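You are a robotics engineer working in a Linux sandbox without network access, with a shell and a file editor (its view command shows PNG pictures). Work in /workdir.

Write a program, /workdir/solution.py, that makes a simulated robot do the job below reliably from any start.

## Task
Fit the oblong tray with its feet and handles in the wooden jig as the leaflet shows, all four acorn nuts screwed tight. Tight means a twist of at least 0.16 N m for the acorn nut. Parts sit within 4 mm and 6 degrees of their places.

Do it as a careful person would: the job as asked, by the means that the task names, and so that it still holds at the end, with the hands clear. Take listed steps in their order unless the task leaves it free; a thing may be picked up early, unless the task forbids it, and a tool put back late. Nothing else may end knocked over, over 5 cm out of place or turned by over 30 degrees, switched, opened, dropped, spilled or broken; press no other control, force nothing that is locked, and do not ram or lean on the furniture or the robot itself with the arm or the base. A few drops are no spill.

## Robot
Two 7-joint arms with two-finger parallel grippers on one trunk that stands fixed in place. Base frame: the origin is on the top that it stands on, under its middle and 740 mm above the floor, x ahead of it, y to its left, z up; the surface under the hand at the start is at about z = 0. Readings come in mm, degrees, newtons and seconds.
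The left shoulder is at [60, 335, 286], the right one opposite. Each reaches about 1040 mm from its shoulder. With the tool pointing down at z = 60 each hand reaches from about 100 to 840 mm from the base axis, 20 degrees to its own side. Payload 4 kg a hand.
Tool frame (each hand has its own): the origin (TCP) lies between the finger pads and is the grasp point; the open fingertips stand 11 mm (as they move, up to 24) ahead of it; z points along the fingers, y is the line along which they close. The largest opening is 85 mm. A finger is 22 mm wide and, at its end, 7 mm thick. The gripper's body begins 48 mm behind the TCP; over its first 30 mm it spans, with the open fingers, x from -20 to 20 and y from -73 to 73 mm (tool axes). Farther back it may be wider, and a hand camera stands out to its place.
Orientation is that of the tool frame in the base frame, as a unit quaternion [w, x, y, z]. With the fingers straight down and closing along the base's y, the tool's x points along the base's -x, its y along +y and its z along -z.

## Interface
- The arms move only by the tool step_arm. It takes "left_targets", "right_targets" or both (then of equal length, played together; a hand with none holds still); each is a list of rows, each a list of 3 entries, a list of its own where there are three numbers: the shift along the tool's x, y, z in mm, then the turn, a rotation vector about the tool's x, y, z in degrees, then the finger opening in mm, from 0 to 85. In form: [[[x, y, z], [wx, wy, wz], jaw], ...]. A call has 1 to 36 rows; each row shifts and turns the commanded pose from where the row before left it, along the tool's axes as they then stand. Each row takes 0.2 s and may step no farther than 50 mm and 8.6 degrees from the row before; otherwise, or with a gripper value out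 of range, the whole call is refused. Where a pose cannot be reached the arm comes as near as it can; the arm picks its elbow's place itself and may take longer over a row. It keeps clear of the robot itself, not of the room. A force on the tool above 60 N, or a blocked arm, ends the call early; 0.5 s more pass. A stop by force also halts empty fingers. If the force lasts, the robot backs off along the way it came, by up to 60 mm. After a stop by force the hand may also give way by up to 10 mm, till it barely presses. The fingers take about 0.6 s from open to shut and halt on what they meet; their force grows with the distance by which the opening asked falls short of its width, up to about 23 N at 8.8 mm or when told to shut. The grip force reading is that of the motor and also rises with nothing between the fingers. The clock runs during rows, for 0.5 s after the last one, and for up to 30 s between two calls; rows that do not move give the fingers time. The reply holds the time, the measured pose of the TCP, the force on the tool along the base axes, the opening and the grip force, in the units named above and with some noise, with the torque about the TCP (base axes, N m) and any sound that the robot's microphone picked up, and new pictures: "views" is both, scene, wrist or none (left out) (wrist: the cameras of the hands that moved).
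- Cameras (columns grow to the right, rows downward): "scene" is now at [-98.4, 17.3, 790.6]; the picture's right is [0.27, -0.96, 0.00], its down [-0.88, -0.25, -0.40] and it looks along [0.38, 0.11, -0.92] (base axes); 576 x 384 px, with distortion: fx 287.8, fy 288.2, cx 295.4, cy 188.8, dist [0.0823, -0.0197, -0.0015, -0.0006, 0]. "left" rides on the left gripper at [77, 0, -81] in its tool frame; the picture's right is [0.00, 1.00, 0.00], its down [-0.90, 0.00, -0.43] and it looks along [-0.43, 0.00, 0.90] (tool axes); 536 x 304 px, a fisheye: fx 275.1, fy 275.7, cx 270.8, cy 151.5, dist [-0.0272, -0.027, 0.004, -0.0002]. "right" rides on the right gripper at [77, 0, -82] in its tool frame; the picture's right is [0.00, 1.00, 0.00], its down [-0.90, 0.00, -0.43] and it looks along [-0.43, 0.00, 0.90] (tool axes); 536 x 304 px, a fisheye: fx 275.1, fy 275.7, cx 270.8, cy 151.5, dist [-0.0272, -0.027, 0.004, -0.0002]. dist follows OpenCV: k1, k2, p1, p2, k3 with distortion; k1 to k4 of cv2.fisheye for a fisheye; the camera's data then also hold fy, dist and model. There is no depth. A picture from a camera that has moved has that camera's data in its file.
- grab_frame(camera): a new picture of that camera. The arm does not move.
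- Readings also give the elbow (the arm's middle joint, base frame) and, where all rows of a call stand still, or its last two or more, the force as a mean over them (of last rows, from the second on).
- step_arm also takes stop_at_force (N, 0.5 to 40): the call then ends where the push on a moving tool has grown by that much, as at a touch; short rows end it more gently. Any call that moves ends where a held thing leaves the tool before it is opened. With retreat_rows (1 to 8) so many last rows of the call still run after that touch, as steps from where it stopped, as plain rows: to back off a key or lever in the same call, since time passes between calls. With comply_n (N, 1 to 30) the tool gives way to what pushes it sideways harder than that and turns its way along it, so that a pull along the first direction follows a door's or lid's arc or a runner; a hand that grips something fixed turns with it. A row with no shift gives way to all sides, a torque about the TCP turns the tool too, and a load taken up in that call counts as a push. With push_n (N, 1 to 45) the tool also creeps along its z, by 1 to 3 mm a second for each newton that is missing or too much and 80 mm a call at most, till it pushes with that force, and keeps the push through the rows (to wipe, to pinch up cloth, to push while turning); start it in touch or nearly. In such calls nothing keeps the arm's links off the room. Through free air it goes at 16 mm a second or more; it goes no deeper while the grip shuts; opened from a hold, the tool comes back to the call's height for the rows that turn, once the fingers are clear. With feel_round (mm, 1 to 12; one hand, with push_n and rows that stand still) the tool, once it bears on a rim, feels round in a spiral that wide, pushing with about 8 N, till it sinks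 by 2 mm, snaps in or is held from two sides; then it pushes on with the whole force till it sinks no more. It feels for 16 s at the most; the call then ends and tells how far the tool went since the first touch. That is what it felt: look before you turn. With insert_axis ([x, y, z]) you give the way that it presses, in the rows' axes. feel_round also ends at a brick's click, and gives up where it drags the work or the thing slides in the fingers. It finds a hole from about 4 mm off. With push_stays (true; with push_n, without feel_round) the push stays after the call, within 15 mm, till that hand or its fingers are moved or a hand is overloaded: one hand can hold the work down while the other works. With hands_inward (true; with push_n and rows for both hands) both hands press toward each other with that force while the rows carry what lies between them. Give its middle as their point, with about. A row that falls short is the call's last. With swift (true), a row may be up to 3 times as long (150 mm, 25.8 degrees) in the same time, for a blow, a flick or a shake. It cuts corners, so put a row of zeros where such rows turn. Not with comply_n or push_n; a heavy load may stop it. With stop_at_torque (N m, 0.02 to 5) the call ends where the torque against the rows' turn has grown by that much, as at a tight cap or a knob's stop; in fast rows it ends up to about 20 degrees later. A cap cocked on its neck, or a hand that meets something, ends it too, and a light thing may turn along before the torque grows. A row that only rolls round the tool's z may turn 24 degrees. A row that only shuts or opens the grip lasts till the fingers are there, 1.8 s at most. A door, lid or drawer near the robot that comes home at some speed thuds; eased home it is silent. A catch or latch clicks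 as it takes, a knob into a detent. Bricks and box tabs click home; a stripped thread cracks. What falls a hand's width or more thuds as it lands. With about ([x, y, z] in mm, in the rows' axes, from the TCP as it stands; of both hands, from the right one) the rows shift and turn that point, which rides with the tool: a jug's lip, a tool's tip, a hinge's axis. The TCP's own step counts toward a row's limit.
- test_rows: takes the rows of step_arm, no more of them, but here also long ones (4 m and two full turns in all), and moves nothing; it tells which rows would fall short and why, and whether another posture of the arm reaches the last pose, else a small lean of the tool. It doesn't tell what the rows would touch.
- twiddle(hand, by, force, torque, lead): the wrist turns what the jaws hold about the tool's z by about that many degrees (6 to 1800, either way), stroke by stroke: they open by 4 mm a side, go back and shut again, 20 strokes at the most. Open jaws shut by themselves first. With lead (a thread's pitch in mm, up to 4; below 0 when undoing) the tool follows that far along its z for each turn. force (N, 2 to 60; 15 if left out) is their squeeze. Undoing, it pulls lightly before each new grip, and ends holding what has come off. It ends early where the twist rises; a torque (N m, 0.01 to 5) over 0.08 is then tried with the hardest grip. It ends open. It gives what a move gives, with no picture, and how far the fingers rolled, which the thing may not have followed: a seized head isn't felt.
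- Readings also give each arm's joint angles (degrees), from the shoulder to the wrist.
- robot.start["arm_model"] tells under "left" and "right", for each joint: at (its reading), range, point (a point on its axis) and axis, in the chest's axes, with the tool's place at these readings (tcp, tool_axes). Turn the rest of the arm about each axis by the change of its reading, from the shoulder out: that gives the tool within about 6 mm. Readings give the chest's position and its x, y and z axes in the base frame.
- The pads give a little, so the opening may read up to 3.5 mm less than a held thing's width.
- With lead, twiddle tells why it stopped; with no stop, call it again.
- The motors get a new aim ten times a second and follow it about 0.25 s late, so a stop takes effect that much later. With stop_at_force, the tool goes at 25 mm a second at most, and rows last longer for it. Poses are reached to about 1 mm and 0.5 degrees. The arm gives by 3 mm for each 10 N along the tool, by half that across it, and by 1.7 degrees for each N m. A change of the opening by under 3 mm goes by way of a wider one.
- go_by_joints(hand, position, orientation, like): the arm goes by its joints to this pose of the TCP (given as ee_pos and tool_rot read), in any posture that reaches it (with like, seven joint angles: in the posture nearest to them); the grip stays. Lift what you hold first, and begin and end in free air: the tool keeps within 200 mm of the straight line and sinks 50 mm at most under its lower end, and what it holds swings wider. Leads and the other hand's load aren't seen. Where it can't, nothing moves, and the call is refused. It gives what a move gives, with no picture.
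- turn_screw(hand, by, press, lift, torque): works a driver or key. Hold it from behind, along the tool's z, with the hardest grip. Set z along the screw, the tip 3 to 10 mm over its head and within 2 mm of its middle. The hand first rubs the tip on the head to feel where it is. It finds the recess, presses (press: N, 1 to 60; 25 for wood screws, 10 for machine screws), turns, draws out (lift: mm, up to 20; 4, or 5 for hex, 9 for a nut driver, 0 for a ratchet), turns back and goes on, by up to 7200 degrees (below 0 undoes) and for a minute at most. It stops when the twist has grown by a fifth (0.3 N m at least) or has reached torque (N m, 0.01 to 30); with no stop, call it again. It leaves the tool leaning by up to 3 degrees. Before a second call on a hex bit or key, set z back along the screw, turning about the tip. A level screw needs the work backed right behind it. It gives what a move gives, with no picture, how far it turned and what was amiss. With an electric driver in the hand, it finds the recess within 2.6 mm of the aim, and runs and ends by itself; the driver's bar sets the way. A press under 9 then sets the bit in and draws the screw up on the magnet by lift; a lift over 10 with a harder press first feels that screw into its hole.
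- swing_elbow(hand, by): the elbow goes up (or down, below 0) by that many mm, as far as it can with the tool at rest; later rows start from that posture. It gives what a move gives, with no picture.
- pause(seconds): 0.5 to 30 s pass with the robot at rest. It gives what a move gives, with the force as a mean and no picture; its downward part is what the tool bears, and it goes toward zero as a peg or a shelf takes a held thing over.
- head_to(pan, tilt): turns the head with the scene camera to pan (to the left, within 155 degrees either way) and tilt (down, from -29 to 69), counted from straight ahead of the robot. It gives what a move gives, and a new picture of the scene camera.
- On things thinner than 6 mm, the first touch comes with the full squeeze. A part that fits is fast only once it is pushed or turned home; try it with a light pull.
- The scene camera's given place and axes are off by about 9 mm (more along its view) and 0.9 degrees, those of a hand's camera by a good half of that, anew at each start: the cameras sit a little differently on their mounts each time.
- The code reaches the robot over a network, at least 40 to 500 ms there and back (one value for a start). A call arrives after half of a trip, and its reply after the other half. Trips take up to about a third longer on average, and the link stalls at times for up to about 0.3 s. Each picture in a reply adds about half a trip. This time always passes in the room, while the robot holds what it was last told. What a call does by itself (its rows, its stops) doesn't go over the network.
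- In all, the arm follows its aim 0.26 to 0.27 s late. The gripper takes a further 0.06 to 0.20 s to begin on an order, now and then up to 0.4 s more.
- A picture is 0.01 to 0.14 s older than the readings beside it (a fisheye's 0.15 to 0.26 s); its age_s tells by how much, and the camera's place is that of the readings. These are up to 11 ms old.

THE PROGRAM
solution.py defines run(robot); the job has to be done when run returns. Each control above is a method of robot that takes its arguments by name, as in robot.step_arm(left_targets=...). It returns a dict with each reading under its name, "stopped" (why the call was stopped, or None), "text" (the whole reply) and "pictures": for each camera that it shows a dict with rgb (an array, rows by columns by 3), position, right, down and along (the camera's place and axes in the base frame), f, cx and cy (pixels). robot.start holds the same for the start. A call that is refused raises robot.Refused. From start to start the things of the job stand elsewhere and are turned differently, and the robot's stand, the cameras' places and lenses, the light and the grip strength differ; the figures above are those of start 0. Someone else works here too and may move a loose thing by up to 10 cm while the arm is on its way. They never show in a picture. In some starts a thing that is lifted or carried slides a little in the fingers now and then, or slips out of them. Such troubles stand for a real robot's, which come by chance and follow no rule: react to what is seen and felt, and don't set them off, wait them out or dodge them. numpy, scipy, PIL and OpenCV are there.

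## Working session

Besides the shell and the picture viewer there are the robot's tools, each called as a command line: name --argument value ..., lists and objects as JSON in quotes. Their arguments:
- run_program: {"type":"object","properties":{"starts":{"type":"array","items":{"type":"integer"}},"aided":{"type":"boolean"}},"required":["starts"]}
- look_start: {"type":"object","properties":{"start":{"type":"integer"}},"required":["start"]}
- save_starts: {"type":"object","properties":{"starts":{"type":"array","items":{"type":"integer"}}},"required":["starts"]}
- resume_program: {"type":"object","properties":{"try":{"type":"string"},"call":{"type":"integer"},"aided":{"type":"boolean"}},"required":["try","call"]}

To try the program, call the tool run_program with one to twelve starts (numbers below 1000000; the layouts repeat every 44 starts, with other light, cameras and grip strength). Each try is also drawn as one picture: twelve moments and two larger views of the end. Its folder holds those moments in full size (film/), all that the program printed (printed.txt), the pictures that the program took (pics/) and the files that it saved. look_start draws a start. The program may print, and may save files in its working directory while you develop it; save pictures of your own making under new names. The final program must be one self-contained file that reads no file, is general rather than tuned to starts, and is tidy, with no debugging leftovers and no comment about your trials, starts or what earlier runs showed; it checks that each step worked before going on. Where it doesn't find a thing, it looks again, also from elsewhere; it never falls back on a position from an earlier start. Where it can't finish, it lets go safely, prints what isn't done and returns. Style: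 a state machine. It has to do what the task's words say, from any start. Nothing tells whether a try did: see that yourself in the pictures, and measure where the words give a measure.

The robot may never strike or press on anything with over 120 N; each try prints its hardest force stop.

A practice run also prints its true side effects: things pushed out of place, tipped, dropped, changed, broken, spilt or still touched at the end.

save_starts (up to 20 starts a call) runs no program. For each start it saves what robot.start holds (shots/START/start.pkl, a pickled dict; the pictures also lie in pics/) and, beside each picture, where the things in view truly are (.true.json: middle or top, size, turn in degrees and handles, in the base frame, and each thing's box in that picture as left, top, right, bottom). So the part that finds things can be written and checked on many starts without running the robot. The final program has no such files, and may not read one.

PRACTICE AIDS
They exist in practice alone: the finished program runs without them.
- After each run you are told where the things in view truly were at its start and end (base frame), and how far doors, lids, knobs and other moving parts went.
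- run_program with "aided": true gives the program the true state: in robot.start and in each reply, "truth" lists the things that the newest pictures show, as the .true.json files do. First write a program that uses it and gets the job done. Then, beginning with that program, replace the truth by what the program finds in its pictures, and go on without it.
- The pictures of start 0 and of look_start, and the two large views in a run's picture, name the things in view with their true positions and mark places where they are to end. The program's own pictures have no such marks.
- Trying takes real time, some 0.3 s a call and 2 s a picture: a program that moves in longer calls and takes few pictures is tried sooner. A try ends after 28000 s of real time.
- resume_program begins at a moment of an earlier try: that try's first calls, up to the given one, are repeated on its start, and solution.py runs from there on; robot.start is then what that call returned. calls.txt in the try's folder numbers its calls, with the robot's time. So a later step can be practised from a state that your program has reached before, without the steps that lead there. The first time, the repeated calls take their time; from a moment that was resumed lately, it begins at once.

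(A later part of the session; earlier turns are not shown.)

```bash
cd /workdir && sed -n 620,1240p solution.py
```

```text
FLOOR_PLAN = np.stack(np.meshgrid(np.arange(-400, 1400, CELL), np.arange(-1000, 1000, CELL), indexing='ij'), -1)
BORDER = 36     # cells
FLAT = vec(20, 20, 0, 0, 0, 6)      # the slack of a thing that rests on a level surface


def frame_points(half_x, half_y, z, count=9):
    steps = np.linspace(-1, 1, count)
    return np.vstack([box(half_x * steps, (-half_y, half_y), (z,)), box((-half_x, half_x), half_y * steps[1:-1], (z,))])


# What each thing looks like: kinds of stuff, and the points where each shows.
LOOKS = {
    'jig': [('pine', frame_points(125, 70, JIG_TOP)), ('pine', frame_points(70, 35, JIG_TOP, 5)),
            ('wood', frame_points(152, 97, JIG_TOP))],
    'tray': [('steel', oval(136, 86, 20, 32)), ('steel', oval(90, 50, 20, 16)), ('wood', oval(168, 118, 20, 32))],
    'leaflet': [('paper', sheet_points(np.linspace(-170, 170, 7), (70, 130, 190, 250))),
                ('paper', np.vstack([sheet_points(np.linspace(-196, 196, 9), (12,)),
                                     sheet_points((-196, 196), (70, 130))])),
                ('wood', box(np.linspace(-196, 196, 9), (-112,), (0,))),
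                ('wood', np.vstack([sheet_points((-228, 228), (12, 70)), box((-240, 240), (-90, -50), (0,))]))],
}


def floor_plan(view, image, z):
    return view.sample(image, np.dstack([FLOOR_PLAN, np.full(FLOOR_PLAN.shape[:2], z)]))


def cells_near(centre, radius):
    return np.linalg.norm(FLOOR_PLAN - centre[:2], axis=-1) < radius


def plan_value(plan, points):
    cells = np.round((np.asarray(points)[..., :2] - FLOOR_PLAN[0, 0]) / CELL)
    cells = np.clip(cells, 0, vec(*plan.shape) - 1).astype(int)
    return plan[cells[..., 0], cells[..., 1]]


def find_table(view):
    """For each cell of the floor plan, how far it lies inside the edge of the table that the robot stands on."""
    wood = (floor_plan(view, view.likeness('wood'), 0) > 0.5).astype(np.uint8)
    _, patches = cv2.connectedComponents(cv2.morphologyEx(wood, cv2.MORPH_OPEN, np.ones((4, 4), np.uint8)))
    ours = np.isin(patches, patches[cells_near(vec(300, 0), 560)]) & (patches > 0)
    top = np.zeros_like(wood)
    cv2.fillConvexPoly(top, cv2.convexHull(np.argwhere(ours)[:, ::-1].astype(np.int32)), 1)
    top[[0, -1]] = top[:, [0, -1]] = 0
    return cv2.distanceTransform(top, cv2.DIST_L2, 5) * CELL


def search(view, kind, allowed):
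    """Where, among the allowed cells, the view looks most like that thing standing on the table; None if nowhere."""
    plans = {(stuff, z): np.pad(floor_plan(view, view.likeness(stuff) - 0.4, z), BORDER) + 0.4
             for stuff, z in {(stuff, z) for stuff, points in LOOKS[kind] for z in points[:, 2]}}
    (top, left), (bottom, right) = np.argwhere(allowed).min(0), np.argwhere(allowed).max(0) + 1
    best, pose = 0.15, None
    for yaw in range(0, 360 if kind == 'leaflet' else 180, 5):
        scores = allowed[top:bottom, left:right].astype(np.float32)
        for stuff, points in LOOKS[kind]:
            cells = np.round(carry(turn(z=yaw), points)[:, :2] / CELL).astype(int) + BORDER
            scores *= sum(plans[stuff, z][top + i:bottom + i, left + j:right + j]
                          for (i, j), z in zip(cells, points[:, 2])) / len(points)
        scores = cv2.blur(scores, (3, 3))
        row, column = np.unravel_index(np.argmax(scores), scores.shape)
        if scores[row, column] > best:
            best, pose = scores[row, column], upright(*FLOOR_PLAN[top + row, left + column], 0, yaw)
    if pose is None:
        return None
    return fit(kind, pose, [view], FLAT, (14, 8, 5, 3, 2, 1.5) if view.lens.fisheye else (6, 4, 3, 2, 1.5))


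def rough_jig(views, first):
    """The median of a first pose of the jig and of those that the views give, each by itself."""
    fits = [search(view, 'jig', cells_near(place(first), 80)) for view in views]
    poses = [first] + [found.pose for found in fits if found and found.match > 0.35]
    x, y, yaw = np.median([(*place(pose)[:2], wrapped(yaw_of(pose) - yaw_of(first), 180)) for pose in poses], 0)
    return upright(x, y, 0, yaw_of(first) + yaw)


def find_wall(view, jig, leaflet):
    """The table's edge behind the leaflet, where the wall stands: a pose whose y points into the wall."""
    yaw = yaw_of(jig) + 90 * round(wrapped(yaw_of(leaflet) - yaw_of(jig)) / 90)
    along = upright(*place(leaflet), yaw)
    depths = np.arange(40, 400, 4.0)
    points = carry(along, np.stack(np.meshgrid(np.arange(-800, 800, 8.0), depths, [0.0]), -1)[:, :, 0])
    wood = view.sample(view.likeness('wood'), points)
    other = view.sample(1 - view.likeness('wood'), points)
    edge = along @ shift(y=depths[2:-2][np.argmax(np.sum(wood[:-4] * other[4:], 1))])
    return edge @ shift(y=max(0, np.max(carry(inverse(edge), list(SHOULDER.values()))[:, 1]) + 75))


def behind_leaflet(leaflet, eye, points):
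    """Whether the leaflet hides the points from the eye."""
    sheet = inverse(leaflet @ SHEET)
    eye, points = carry(sheet, eye), carry(sheet, points)
    share = eye[1] / (eye[1] - points[..., 1] + 1e-9)
    crossing = eye + (points - eye) * share[..., None]
    return ((share > 0) & (share < 1.02) & np.all(np.abs(crossing[..., [0, 2]]) < SHEET_HALF + 12, -1)
            | (np.abs(points[..., 0]) < SHEET_HALF[0] + 12) & (points[..., 1] > 0) & (points[..., 2] > -SHEET_HALF[1]))


# ---------------------------------------------------------------- what stands where

def block(low, high, frame=np.eye(4)):
    """A box, as the pose of its middle and its half sizes."""
    low, high = vec(*low), vec(*high)
    return frame @ shift(*(low + high) / 2), (high - low) / 2


def rim_block(first, last):
    run = last - first
    half = np.linalg.norm(run) / 2
    frame = upright(*(first + last) / 2, np.degrees(np.arctan2(run[1], run[0]))) @ turn(x=30)
    return block((-half, -1.5, -13), (half, 1.5, 13), frame)


# What the arms keep clear of, with a margin round the leaflet and before the wall.
BLOCKS = {
    'foot': [block((-11.5, -11.5, 0), (11.5, 11.5, 31.5)), block((-3, -3, 31), (3, 3, 47.5))],
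    'nut': [block((-11, -11, 0), (11, 11, 29))],
    'handle': [block((-10, -62, 0), (10, 62, 3.5)), block((-5, -24, 0), (5, 24, 51))],
    'tray': [block((-120, -75, 0), (120, 75, 3))] + [rim_block(*ends) for ends in ring(oval(143, 93.5, 12, 20))],
    'jig': [block((-JIG_HALF[0], -JIG_HALF[1], 0), (*JIG_HALF, JIG_TOP))],
    'leaflet': [block((-228, -14, -150), (228, 40, 165), SHEET), block((-228, 0, 0), (228, 110, 200))],
    'wall': [block((-2000, 5, 0), (2000, 500, 2000))],
    'table': [block((-2000, -2000, -100), (2000, 2000, -2))],
}
WELL_SEEN = 0.55


@dataclass(eq=False)
class Thing:
    kind: str
    pose: np.ndarray
    quality: float = 0.0    # how well it has been seen
    sure: bool = False      # whether it is more than a hint
    tries: int = 0          # how often a hand has gone for it
    set_aside: bool = False

    @property
    def centre(self):
        return carry(self.pose, middle(self.kind))

    @property
    def fallen(self):
        return self.kind != 'tray' and tilt_of(self.pose) > 25

    @property
    def astray(self):
        """Whether it does anything but stand on the table."""
        return tilt_of(self.pose) > 1 or abs(self.pose[2, 3]) > 1

    def question(self):
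        """Makes it a hint again, and one that is sure to be followed up."""
        self.sure, self.quality = False, WELL_SEEN


@dataclass(eq=False)
class Slot:
    """A part's place in the assembly."""
    kind: str
    pose: np.ndarray
    name: str
    filled: bool = False
    tight: bool = False
    tries: int = 0

    @property
    def entry(self):
        """The pose in which its part is let go of."""
        return self.pose @ shift(z=THREAD * (self.kind == 'nut'))

    @property
    def done(self):
        return self.filled and (self.tight or self.kind != 'nut')

    def holds(self, part):
        """Whether a part has come to rest right here; a nut may still stand on the tip of its stud."""
        if part.kind == self.kind == 'nut':
            return apart(part.pose, self.pose) < 6 and part.pose[2, 3] > self.pose[2, 3] - 2 and not part.fallen
        turns = wrapped(yaw_of(part.pose) - yaw_of(self.pose), SYMMETRY[self.kind])
        return (part.kind == self.kind and gap(part.pose, self.pose)[0] < 2.8
                and max(abs(turns), tilt_of(part.pose)) < (7 if self.kind == 'foot' else 2.5))


SEAT_HEIGHT = {'foot': POCKET_FLOOR, 'tray': 43.0, 'handle': 46.0, 'nut': 49.7}
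SYMMETRY = {'foot': 90, 'tray': 180, 'handle': 180, 'nut': 30}
TRAY_FLOOR = 3.0
THREAD = 6.3    # the depth that a nut is screwed down by, at 1 mm a turn


def slots_of(jig):
    """The assembly's places, in the leaflet's order."""
    spots = {'foot': STUDS, 'tray': [(0, 0)], 'handle': [(STUD_X, 0), (-STUD_X, 0)], 'nut': STUDS}
    return [Slot(kind, jig @ shift(x, y, SEAT_HEIGHT[kind]), f'{kind} {number}' if kind != 'tray' else kind)
            for kind in spots for number, (x, y) in enumerate(spots[kind], 1)]


def tray_radius(tray, points, margin=0.0):
    """Under 1 for points above or below the tray, 1 at that margin round its rim."""
    return np.sum((carry(inverse(tray), points)[..., :2] / (150 + margin, 100 + margin)) ** 4, -1) ** 0.25


@dataclass
class Bench:
    top: np.ndarray     # for each cell of the floor plan, how far it lies inside the table's edge
    jig: np.ndarray
    leaflet: np.ndarray
    wall: np.ndarray
    loose: list = field(default_factory=list)
    slots: list = field(default_factory=list)
    doubt: float = 0.0  # added to the margin round the leaflet
    untouched: bool = True

    def next_slot(self):
        return next((slot for slot in self.slots if not slot.done), None)

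    def balance(self):
        """For each kind, by how many the loose parts that are sure outnumber the empty slots."""
        counts = Counter(part.kind for part in self.loose if part.sure)
        counts.subtract(slot.kind for slot in self.slots if not slot.filled)
        return counts

    def missing(self):
        return {kind for kind, count in self.balance().items() if count < 0}

    def small_parts(self):
        return [part for part in self.loose if part.kind != 'tray']

    def parts(self, kind=None):
        """The parts whose places are known, loose or fitted."""
        return [part for part in self.loose + [slot for slot in self.slots if slot.filled] if kind in (None, part.kind)]

    def blocks(self, without=()):
        things = [('table', np.eye(4)), ('wall', self.wall), ('leaflet', self.leaflet), ('jig', self.jig)]
        things += [(part.kind, part.pose) for part in self.parts() if part not in without]
        poses, halves = zip(*[(pose @ frame, half + self.doubt * (kind == 'leaflet'))
                              for kind, pose in things for frame, half in BLOCKS[kind]])
        return np.array(poses), np.array(halves)

    def over_jig(self, points):
        return np.all(np.abs(carry(inverse(self.jig), points)[..., :2]) < JIG_HALF, -1)

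    def level(self, points):
        """The height of what a small part would rest on at these points."""
        heights = np.where(self.over_jig(points), JIG_TOP, 0.0)
        for tray in self.parts('tray'):
            heights = np.where(tray_radius(tray.pose, points) < 0.95, tray.pose[2, 3] + TRAY_FLOOR, heights)
        return heights


# ---------------------------------------------------------------- planning the arms' ways

CAMERA = shift(77, 0, -81.5) @ turn(y=-25.5)    # in the tool frame; it looks along its z
MAST_BEARING = 107.0                            # from a shoulder, inward
CLUTTER = 68.0      # whatever lies about unseen is lower than this
BATCH = 32          # how many poses are checked at once


def stance_of(side, tool):
    """A tool pose in terms that blend well: the wrist's bearing and distance, the tool's height, spin and lean."""
    reach = wrist_of(tool) - SHOULDER[side]
    bearing = np.degrees(np.arctan2(reach[1], reach[0]))
    *_, z, w = Rotation.from_matrix((tool @ DOWN)[:3, :3]).as_quat()
    yaw = 2 * np.degrees(np.arctan2(z, w))
    lean = twist_between(np.eye(4), turn(z=-yaw) @ tool @ DOWN)[3:5]
    roll = 180 - posture(side, tool)[0][6]
    return vec(bearing, np.hypot(*reach[:2]), tool[2, 3], roll + wrapped(OUTWARD[side] * (yaw - bearing) - roll), *lean)


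def tools_at(side, stances):
    """The tool poses for stances, with the wrist kept within the arm's span."""
    bearing, distance, height, spin = stances.T[:4]
    axes = (Rotation.from_euler('z', bearing + OUTWARD[side] * spin, degrees=True)
            * Rotation.from_rotvec(np.c_[stances[:, 4:], 0 * spin], degrees=True)).as_matrix() @ DOWN[:3, :3]
    rise = height - HAND * axes[:, 2, 2] - SHOULDER[side][2]
    distance = np.clip(distance, *(np.sqrt(np.maximum(span ** 2 - rise ** 2, 0)) for span in SPAN))
    reach = np.c_[distance * np.cos(np.radians(bearing)), distance * np.sin(np.radians(bearing)), rise]
    tools = np.tile(np.eye(4), (len(stances), 1, 1))
    tools[:, :3, :3], tools[:, :3, 3] = axes, SHOULDER[side] + reach + HAND * axes[:, :, 2]
    return tools


def travelled(tools):
    """How far along a way each of its poses lies, in rows at full speed."""
    steps = np.linalg.norm(np.diff(tools[:, :3, 3], axis=0), axis=1)
    turns = Rotation.from_matrix(tools[1:, :3, :3] @ np.swapaxes(tools[:-1, :3, :3], 1, 2)).magnitude()
    return np.r_[0, np.cumsum(np.maximum(steps / 42, np.degrees(turns) / 7.6))]


def sweep(side, stances, pace):
    """Tool poses from the first stance by way of the others, `pace` rows apart."""
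    way = [stances[0]]
    for start, end in zip(stances, stances[1:]):
        shares = np.linspace(0, 1, 25)
        run = travelled(tools_at(side, start + (end - start) * shares[:, None]))
        shares = np.interp(np.linspace(0, run[-1], int(np.ceil(run[-1] / pace - 0.01)) + 1), run, shares)
        way += list(start + (end - start) * shares[1:, None])
    return tools_at(side, np.array(way))


def swing(tools, tool):
    """The cost of the turn from one tool pose to each of the others."""
    return 0.15 * Rotation.from_matrix(tools[:, :3, :3] @ tool[:3, :3].T).magnitude()


def strain(side, tools):
    """How near the poses bring the arm to its limits: 0 when at ease, infinite when beyond them."""
    joints = posture(side, tools)[0]
    spare = np.minimum(joints - JOINT_LOW, JOINT_HIGH - joints)[..., [0, 1, 4, 5, 6]].min(-1)
    span = np.linalg.norm(wrist_of(tools) - SHOULDER[side], axis=-1)
    spare = np.minimum(spare, np.minimum(span - SPAN[0], SPAN[1] - span) + 0.01)
    return np.where(spare < 0, np.inf, ramp(spare, 30, 0) ** 2)


@lru_cache(maxsize=None)
def part_balls(kind):
    return np.vstack([carry_balls(frame, balls_in(np.array([-half, half])))
                      for frame, half in ([block((-140, -92, 0), (140, 92, 24))] if kind == 'tray' else BLOCKS[kind])])


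@dataclass
class Load:
    """A part in the fingers."""
    kind: str
    pose: np.ndarray    # in the tool frame
    width: float


def tool_balls(jaw, load=None):
    """Balls on the tool: the hand and what it holds."""
    balls = hand_balls(round(jaw))
    return np.vstack([balls, carry_balls(load.pose, part_balls(load.kind))]) if load else balls


def lowest(tool, balls):
    return np.min(carry_balls(tool, balls) @ (0, 0, 1, -1))


def clearance(balls, others):
    return np.min(cdist(balls[:, :3], others[:, :3]) - balls[:, 3:] - others[:, 3])


class Space:
    """The room that one arm has to move in."""

    def __init__(self, side, blocks, robot_balls):
        self.side, self.robot_balls = side, robot_balls
        self.frames, self.halves = blocks

    def to_blocks(self, balls, chosen=slice(None), skim=False):
        """From each ball to each block; with `skim`, a fingertip that stays above a block counts as well clear."""
        frames, halves = self.frames[chosen], self.halves[chosen]
        axes, radii = frames[:, :3, :3], balls[..., 3:]
        origins = (frames[:, None, :3, 3] @ axes)[:, 0]
        local = (balls[..., :3] @ np.hstack(axes)).reshape(balls.shape[:-1] + (-1, 3)) - origins
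        beyond = np.maximum(np.abs(local) - halves, 0)
        distances = np.sqrt(np.einsum('...k,...k', beyond, beyond)) - radii
        return distances + 9 * ((beyond[..., 2] > radii + 0.5) & (radii < 5)) if skim else distances

    def room(self, tools, balls, skim=False):
        """For each tool pose, the least distance from the arm, with these balls on its tool, to anything else."""
        if len(tools) > BATCH:
            return np.concatenate([self.room(tools[n:n + BATCH], balls, skim) for n in range(0, len(tools), BATCH)])
        hand = carry_balls(tools, balls)
        links = link_balls(self.side, posture(self.side, tools)[1], wrist_of(tools))
        near = self.to_blocks(np.c_[tools[:, :3, 3], np.full(len(tools), 280)]).min(0) < 0
        large = self.halves.max(1) > 150
        outer = np.concatenate([hand, links[:, 9:]], 1)
        between = cdist(outer[..., :3].reshape(-1, 3), self.robot_balls[:, :3]) - self.robot_balls[:, 3]
        return np.min([self.to_blocks(hand, near | large, skim).min((1, 2)),
                       self.to_blocks(links[:, 3:], large).min((1, 2)),
                       np.min(between.min(1).reshape(outer.shape[:2]) - outer[..., 3], 1)], 0)

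    def cost(self, stops, balls):
        """How awkward each candidate is, infinite if it can't be done; stops[n, k] is its k-th pose."""
        costs = strain(self.side, stops).max(1)
        able = np.isfinite(costs)
        if able.any():
            room = self.room(stops[able].reshape(-1, 4, 4), balls, skim=True).reshape(-1, stops.shape[1]).min(1)
            costs[able] += np.where(room < 0.5, np.inf, 3 * ramp(room, 9, 0) ** 2)
        return costs

    def blindness(self, tools, target):
        """For each tool pose, 1 if something stands between its camera and the target, else 0."""
        sight = balls_along((tools @ CAMERA)[..., :3, 3], target, 6, 12)[..., :-1, :]
        near = self.to_blocks(np.r_[target, 250]) < 0
        return 1.0 * (self.to_blocks(sight, near).min((-2, -1)) < 0)

    def passable(self, stances, balls, needed):
        tools = sweep(self.side, stances, 0.3)
        joints = posture(self.side, tools)[0]
        low, high = np.minimum(JOINT_LOW - 3, joints[0] - 1), np.maximum(JOINT_HIGH + 3, joints[0] + 1)
        return (np.all((joints > low) & (joints < high)) and np.all(np.abs(np.diff(joints, axis=0)) < 25)
                and self.room(tools, balls).min() > needed)

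    def detours(self, first, last, level):
        """Stances to pass between two others: none, nearer in or further out, or tucked in past the camera's mast."""
        yield []
        for distance in (420, 560, 330):
            yield [vec(stance[0], distance, *stance[2:4], *stance[4:] * level) for stance in (first, last)]
        inward = -OUTWARD[self.side]
        behind = [inward * stance[0] > MAST_BEARING for stance in (first, last)]
        for spin in (90, 270) if behind[0] != behind[1] and not level else ():
            yield [vec(inward * (MAST_BEARING + (33 if end else -40)), 220, 200, spin, 0, 0) for end in behind]

    def way_out(self, tool, balls, height):
        """The stance to which the tool can rise, straight up or along its fingers, to clear that height; or None."""
        stance, rise = stance_of(self.side, tool), max(0, height - lowest(tool, balls))
        needed = min(0.5, self.room(tool[None], balls)[0] - 1.5)
        ends = stance + (0, 0, rise, 0, 0, 0), stance_of(self.side, tool @ shift(z=rise / min(tool[2, 2], -0.5)))
        return next((end for end in ends if self.passable([stance, end], balls, needed)), None)

    def routes(self, start, end, balls, level):
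        """Free routes between two tool poses, as stances: up, across and down; `level` keeps the tool's lean."""
        least = min(1, self.room(start[None], balls)[0] - 1.5)
        for lift in (50, 0, 110) if level else (0, 45, 110, 200, 300):
            first, last = (self.way_out(tool, balls, CLUTTER + lift) for tool in (start, end))
            if first is None or last is None:
                continue
            tops = self.room(tools_at(self.side, np.array([first, last])), balls)
            for detour in self.detours(first, last, level):
                if self.passable([first, *detour, last], balls, np.clip(tops.min() - 1, least, 8)):
                    yield [stance_of(self.side, start), first, *detour, last, stance_of(self.side, end)]

    def bears(self, tools, elbows, load=None):
        """Whether the arm, with its elbow there, keeps off the room, and well off a tray that it carries."""
        links = link_balls(self.side, elbows, wrist_of(tools))
        room = self.to_blocks(links[:, 3:], self.halves.max(1) > 150).min((1, 2))
        if room.min() < min(4, room[0] - 1.5):
            return False
        if load is not None and load.kind == 'tray':
            rims = carry_balls(tools @ load.pose, np.c_[oval(143, 94, 12, 24), np.full(24, 14)])
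            room = vec(*[clearance(rim, own[:13]) for rim, own in zip(rims, links)])
            return room.min() > min(35, room[0] - 3, room[-1] - 3)
        return True

    def ways(self, joints, start, end, jaw, load=None):
        """Free ways from a posture to a tool pose: the rows' poses, and the joints at the end."""
        tray = load is not None and load.kind == 'tray'
        for route in itertools.islice(self.routes(start, end, tool_balls(jaw, load), tray), 8):
            way = np.array([start, *sweep(self.side, route, 0.5 if tray else 1)[1:-1], end])
            elbows, final = trace(self.side, joints, way)
            if self.bears(way, elbows, load):
                yield list(way[1:]), final


def viewpoints(target, distances, yaws, elevations=(64.5, 52, 77, 40)):
    """Tool poses whose camera looks at the target, and how far each is from the first choices."""
    choices = list(itertools.product(enumerate(distances), enumerate(elevations), yaws))
    tools = [shift(*target) @ turn(z=yaw) @ turn(y=elevation - 90) @ DOWN @ shift(z=-distance) @ inverse(CAMERA)
             for (_, distance), (_, elevation), yaw in choices]
    return np.array(tools), np.array([0.8 * far + 0.5 * steep for (far, _), (steep, _), _ in choices])


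# ---------------------------------------------------------------- moving the arms

class Mishap(Exception):
    """A step that didn't work out; its text says why."""


class NoWay(Mishap):
    """An arm can't get somewhere; it hasn't set out."""


def line(start, end, step, turn_step=7.6):
    """Poses on the straight way to the end, at most `step` and `turn_step` apart."""
    distance, angle = gap(start, end)
    count = int(np.ceil(max(distance / step, angle / turn_step, 1e-3)))
    twist = twist_between(start, end)
    return [nudged(start, twist * (n + 1) / count) for n in range(count)]


def rows_of(start, poses, jaws):
    rows = []
    for before, after, jaw in zip([start, *poses], poses, jaws):
        twist = twist_between(np.eye(4), inverse(before) @ after).round(4)
        rows.append([twist[:3].tolist(), twist[3:].tolist(), float(jaw)])
    return rows


class Arm:
    """One arm: `aim` is where it settles for what it was last told, `load` the part in its fingers."""

    def __init__(self, rig, side):
        self.rig, self.side = rig, side
        self.aim, self.jaw, self.load = self.tool, min(self.width, OPEN), None
        self.samples = 0
        self.home = shift(300, 305 * OUTWARD[side], 830) @ turn(y=-35) @ turn(z=180) @ DOWN @ shift(z=HAND)

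    def read(self, name):
        return self.rig.reading[f'{self.side}_{name}']

    @property
    def tool(self):
        w, *xyz = self.read('tool_rot')
        pose = shift(*self.read('ee_pos'))
        pose[:3, :3] = Rotation.from_quat([*xyz, w]).as_matrix()
        return pose

    @property
    def width(self):
        return float(np.clip(self.read('gripper_width'), 0, OPEN))

    @property
    def joints(self):
        return vec(*self.read('joint angles'))

    @property
    def resting(self):
        return gap(self.aim, self.home)[0] < 30

    @property
    def holding(self):
        return self.load is not None and self.width > max(0.35 * self.load.width, self.load.width - 12)

    def links(self):
        return link_balls(self.side, vec(*self.read('elbow')), wrist_of(self.tool))

    def resume(self):
        """Takes up the measured pose as the aim, after a call that didn't end where it was told."""
        self.aim, self.samples = self.tool, 0

    def play(self, poses, jaws=None, **options):
        """Runs through the poses, a row each; returns why it stopped early, or None."""
        jaws = [self.jaw] * len(poses) if jaws is None else jaws
        for first in range(0, len(poses), 36):
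            chunk = poses[first:first + 36]
            rows = rows_of(self.aim, chunk, jaws[first:])
            reply = self.rig.call('step_arm', **{f'{self.side}_targets': rows}, **options)
            distance, angle = gap(self.aim, chunk[-1])
            self.aim, self.jaw = chunk[-1], rows[-1][2]
            short = any('out of reach' in key for key in reply)
            if reply['stopped'] or short or 'push_n' in options:
                self.resume()
                if self.load and not self.holding:
                    raise Mishap(f'the {self.load.kind} has slipped out of the fingers')
                return reply['stopped'] or ('out of reach' if short else None)
            if 'stop_at_torque' in options:
                return None
            self.samples = 1 if distance > 45 or angle > 15 else min(self.samples + 1, 3)
        self.aim = nudged(self.aim, twist_between(self.aim, self.tool) / self.samples)
        return None

    def glide(self, end, step=20.0, **options):
        return self.play(line(self.aim, end, step, min(7.6, step / 2)), **options)

    def move(self, end, step=20.0, **options):
        """A glide that has to get to its end."""
        stop = self.glide(end, step, **options)
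        if stop:
            raise Mishap(f'the {self.side} arm was stopped: {stop}')

    def grip(self, jaw):
        self.rig.call('step_arm', **{f'{self.side}_targets': rows_of(self.aim, [self.aim], [jaw])})
        self.jaw = jaw

    def manages(self, poses):
        """Whether the robot itself expects to follow these poses."""
        poses = poses[::-1][::(len(poses) - 1) // 36 + 1][::-1]
        reply = self.rig.call('test_rows', **{f'{self.side}_targets': rows_of(self.aim, poses, [self.jaw] * 36)})
        return not any('fall short' in key for key in reply)

    def raise_elbow(self):
        """Brings the elbow back to the top of its swing, where the plans expect it."""
        best = posture(self.side, self.tool)[1]
        if np.linalg.norm(best - self.read('elbow')) > 60:
            self.rig.call('swing_elbow', hand=self.side, by=float(best[2] - self.read('elbow')[2]))

    def unwind(self):
        """From any posture in free air: up, and by the joints to the resting place."""
        stance = stance_of(self.side, self.tool)
        self.glide(tools_at(self.side, np.array([[*stance[:2], max(stance[2], 380), *stance[3:]]]))[0], 35)
        x, y, z, w = Rotation.from_matrix(self.home[:3, :3]).as_quat().tolist()
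        self.rig.call('go_by_joints', hand=self.side, position=place(self.home).tolist(), orientation=[w, x, y, z],
                      like=posture(self.side, self.home)[0].tolist())
        self.resume()


class Rig:
    """The link to the robot: its latest readings, its arms and its cameras."""

    def __init__(self, robot):
        self.robot, self.reading = robot, dict(robot.start)
        self.arms = [Arm(self, side) for side in SIDES]
        self.cameras = {name: Camera(table_colour(picture)) for name, picture in robot.start['pictures'].items()}

    def call(self, control, **arguments):
        try:
            reply = getattr(self.robot, control)(**arguments)
        except self.robot.Refused as refusal:
            raise Mishap(f'{control} was refused: {refusal}') from refusal
        self.reading.update(reply)
        return reply

    def other(self, arm):
        return self.arms[arm is self.arms[0]]

    def view_of(self, name, picture):
        balls, blocks = [TRUNK], []
        for arm in self.arms:
            balls.append(arm.links())
            if arm.side == name:
                blocks = [carry(arm.tool, corners) for corners in finger_blocks(arm.width)]
            else:
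                balls.append(carry_balls(arm.tool, hand_balls(round(arm.width))))
        return View(picture, self.cameras[name], np.vstack(balls), blocks)

    def look(self, name):
        """A new view from that camera, once the arms have come to rest."""
        self.call('pause', seconds=0.7)
        return self.view_of(name, self.call('grab_frame', camera=name)['pictures'][name])


# ---------------------------------------------------------------- ways to hold the parts

TIP = 24.2      # how far the nearly closed fingertips stand ahead of the TCP
PAD = 11.0      # half a pad's width
HOVER = 60.0    # how far back the hand stops to look before it grips
FIRST_TURN = 48.0       # given to a nut before the fingers first let go of it
STROKE_OPENING = 31
```

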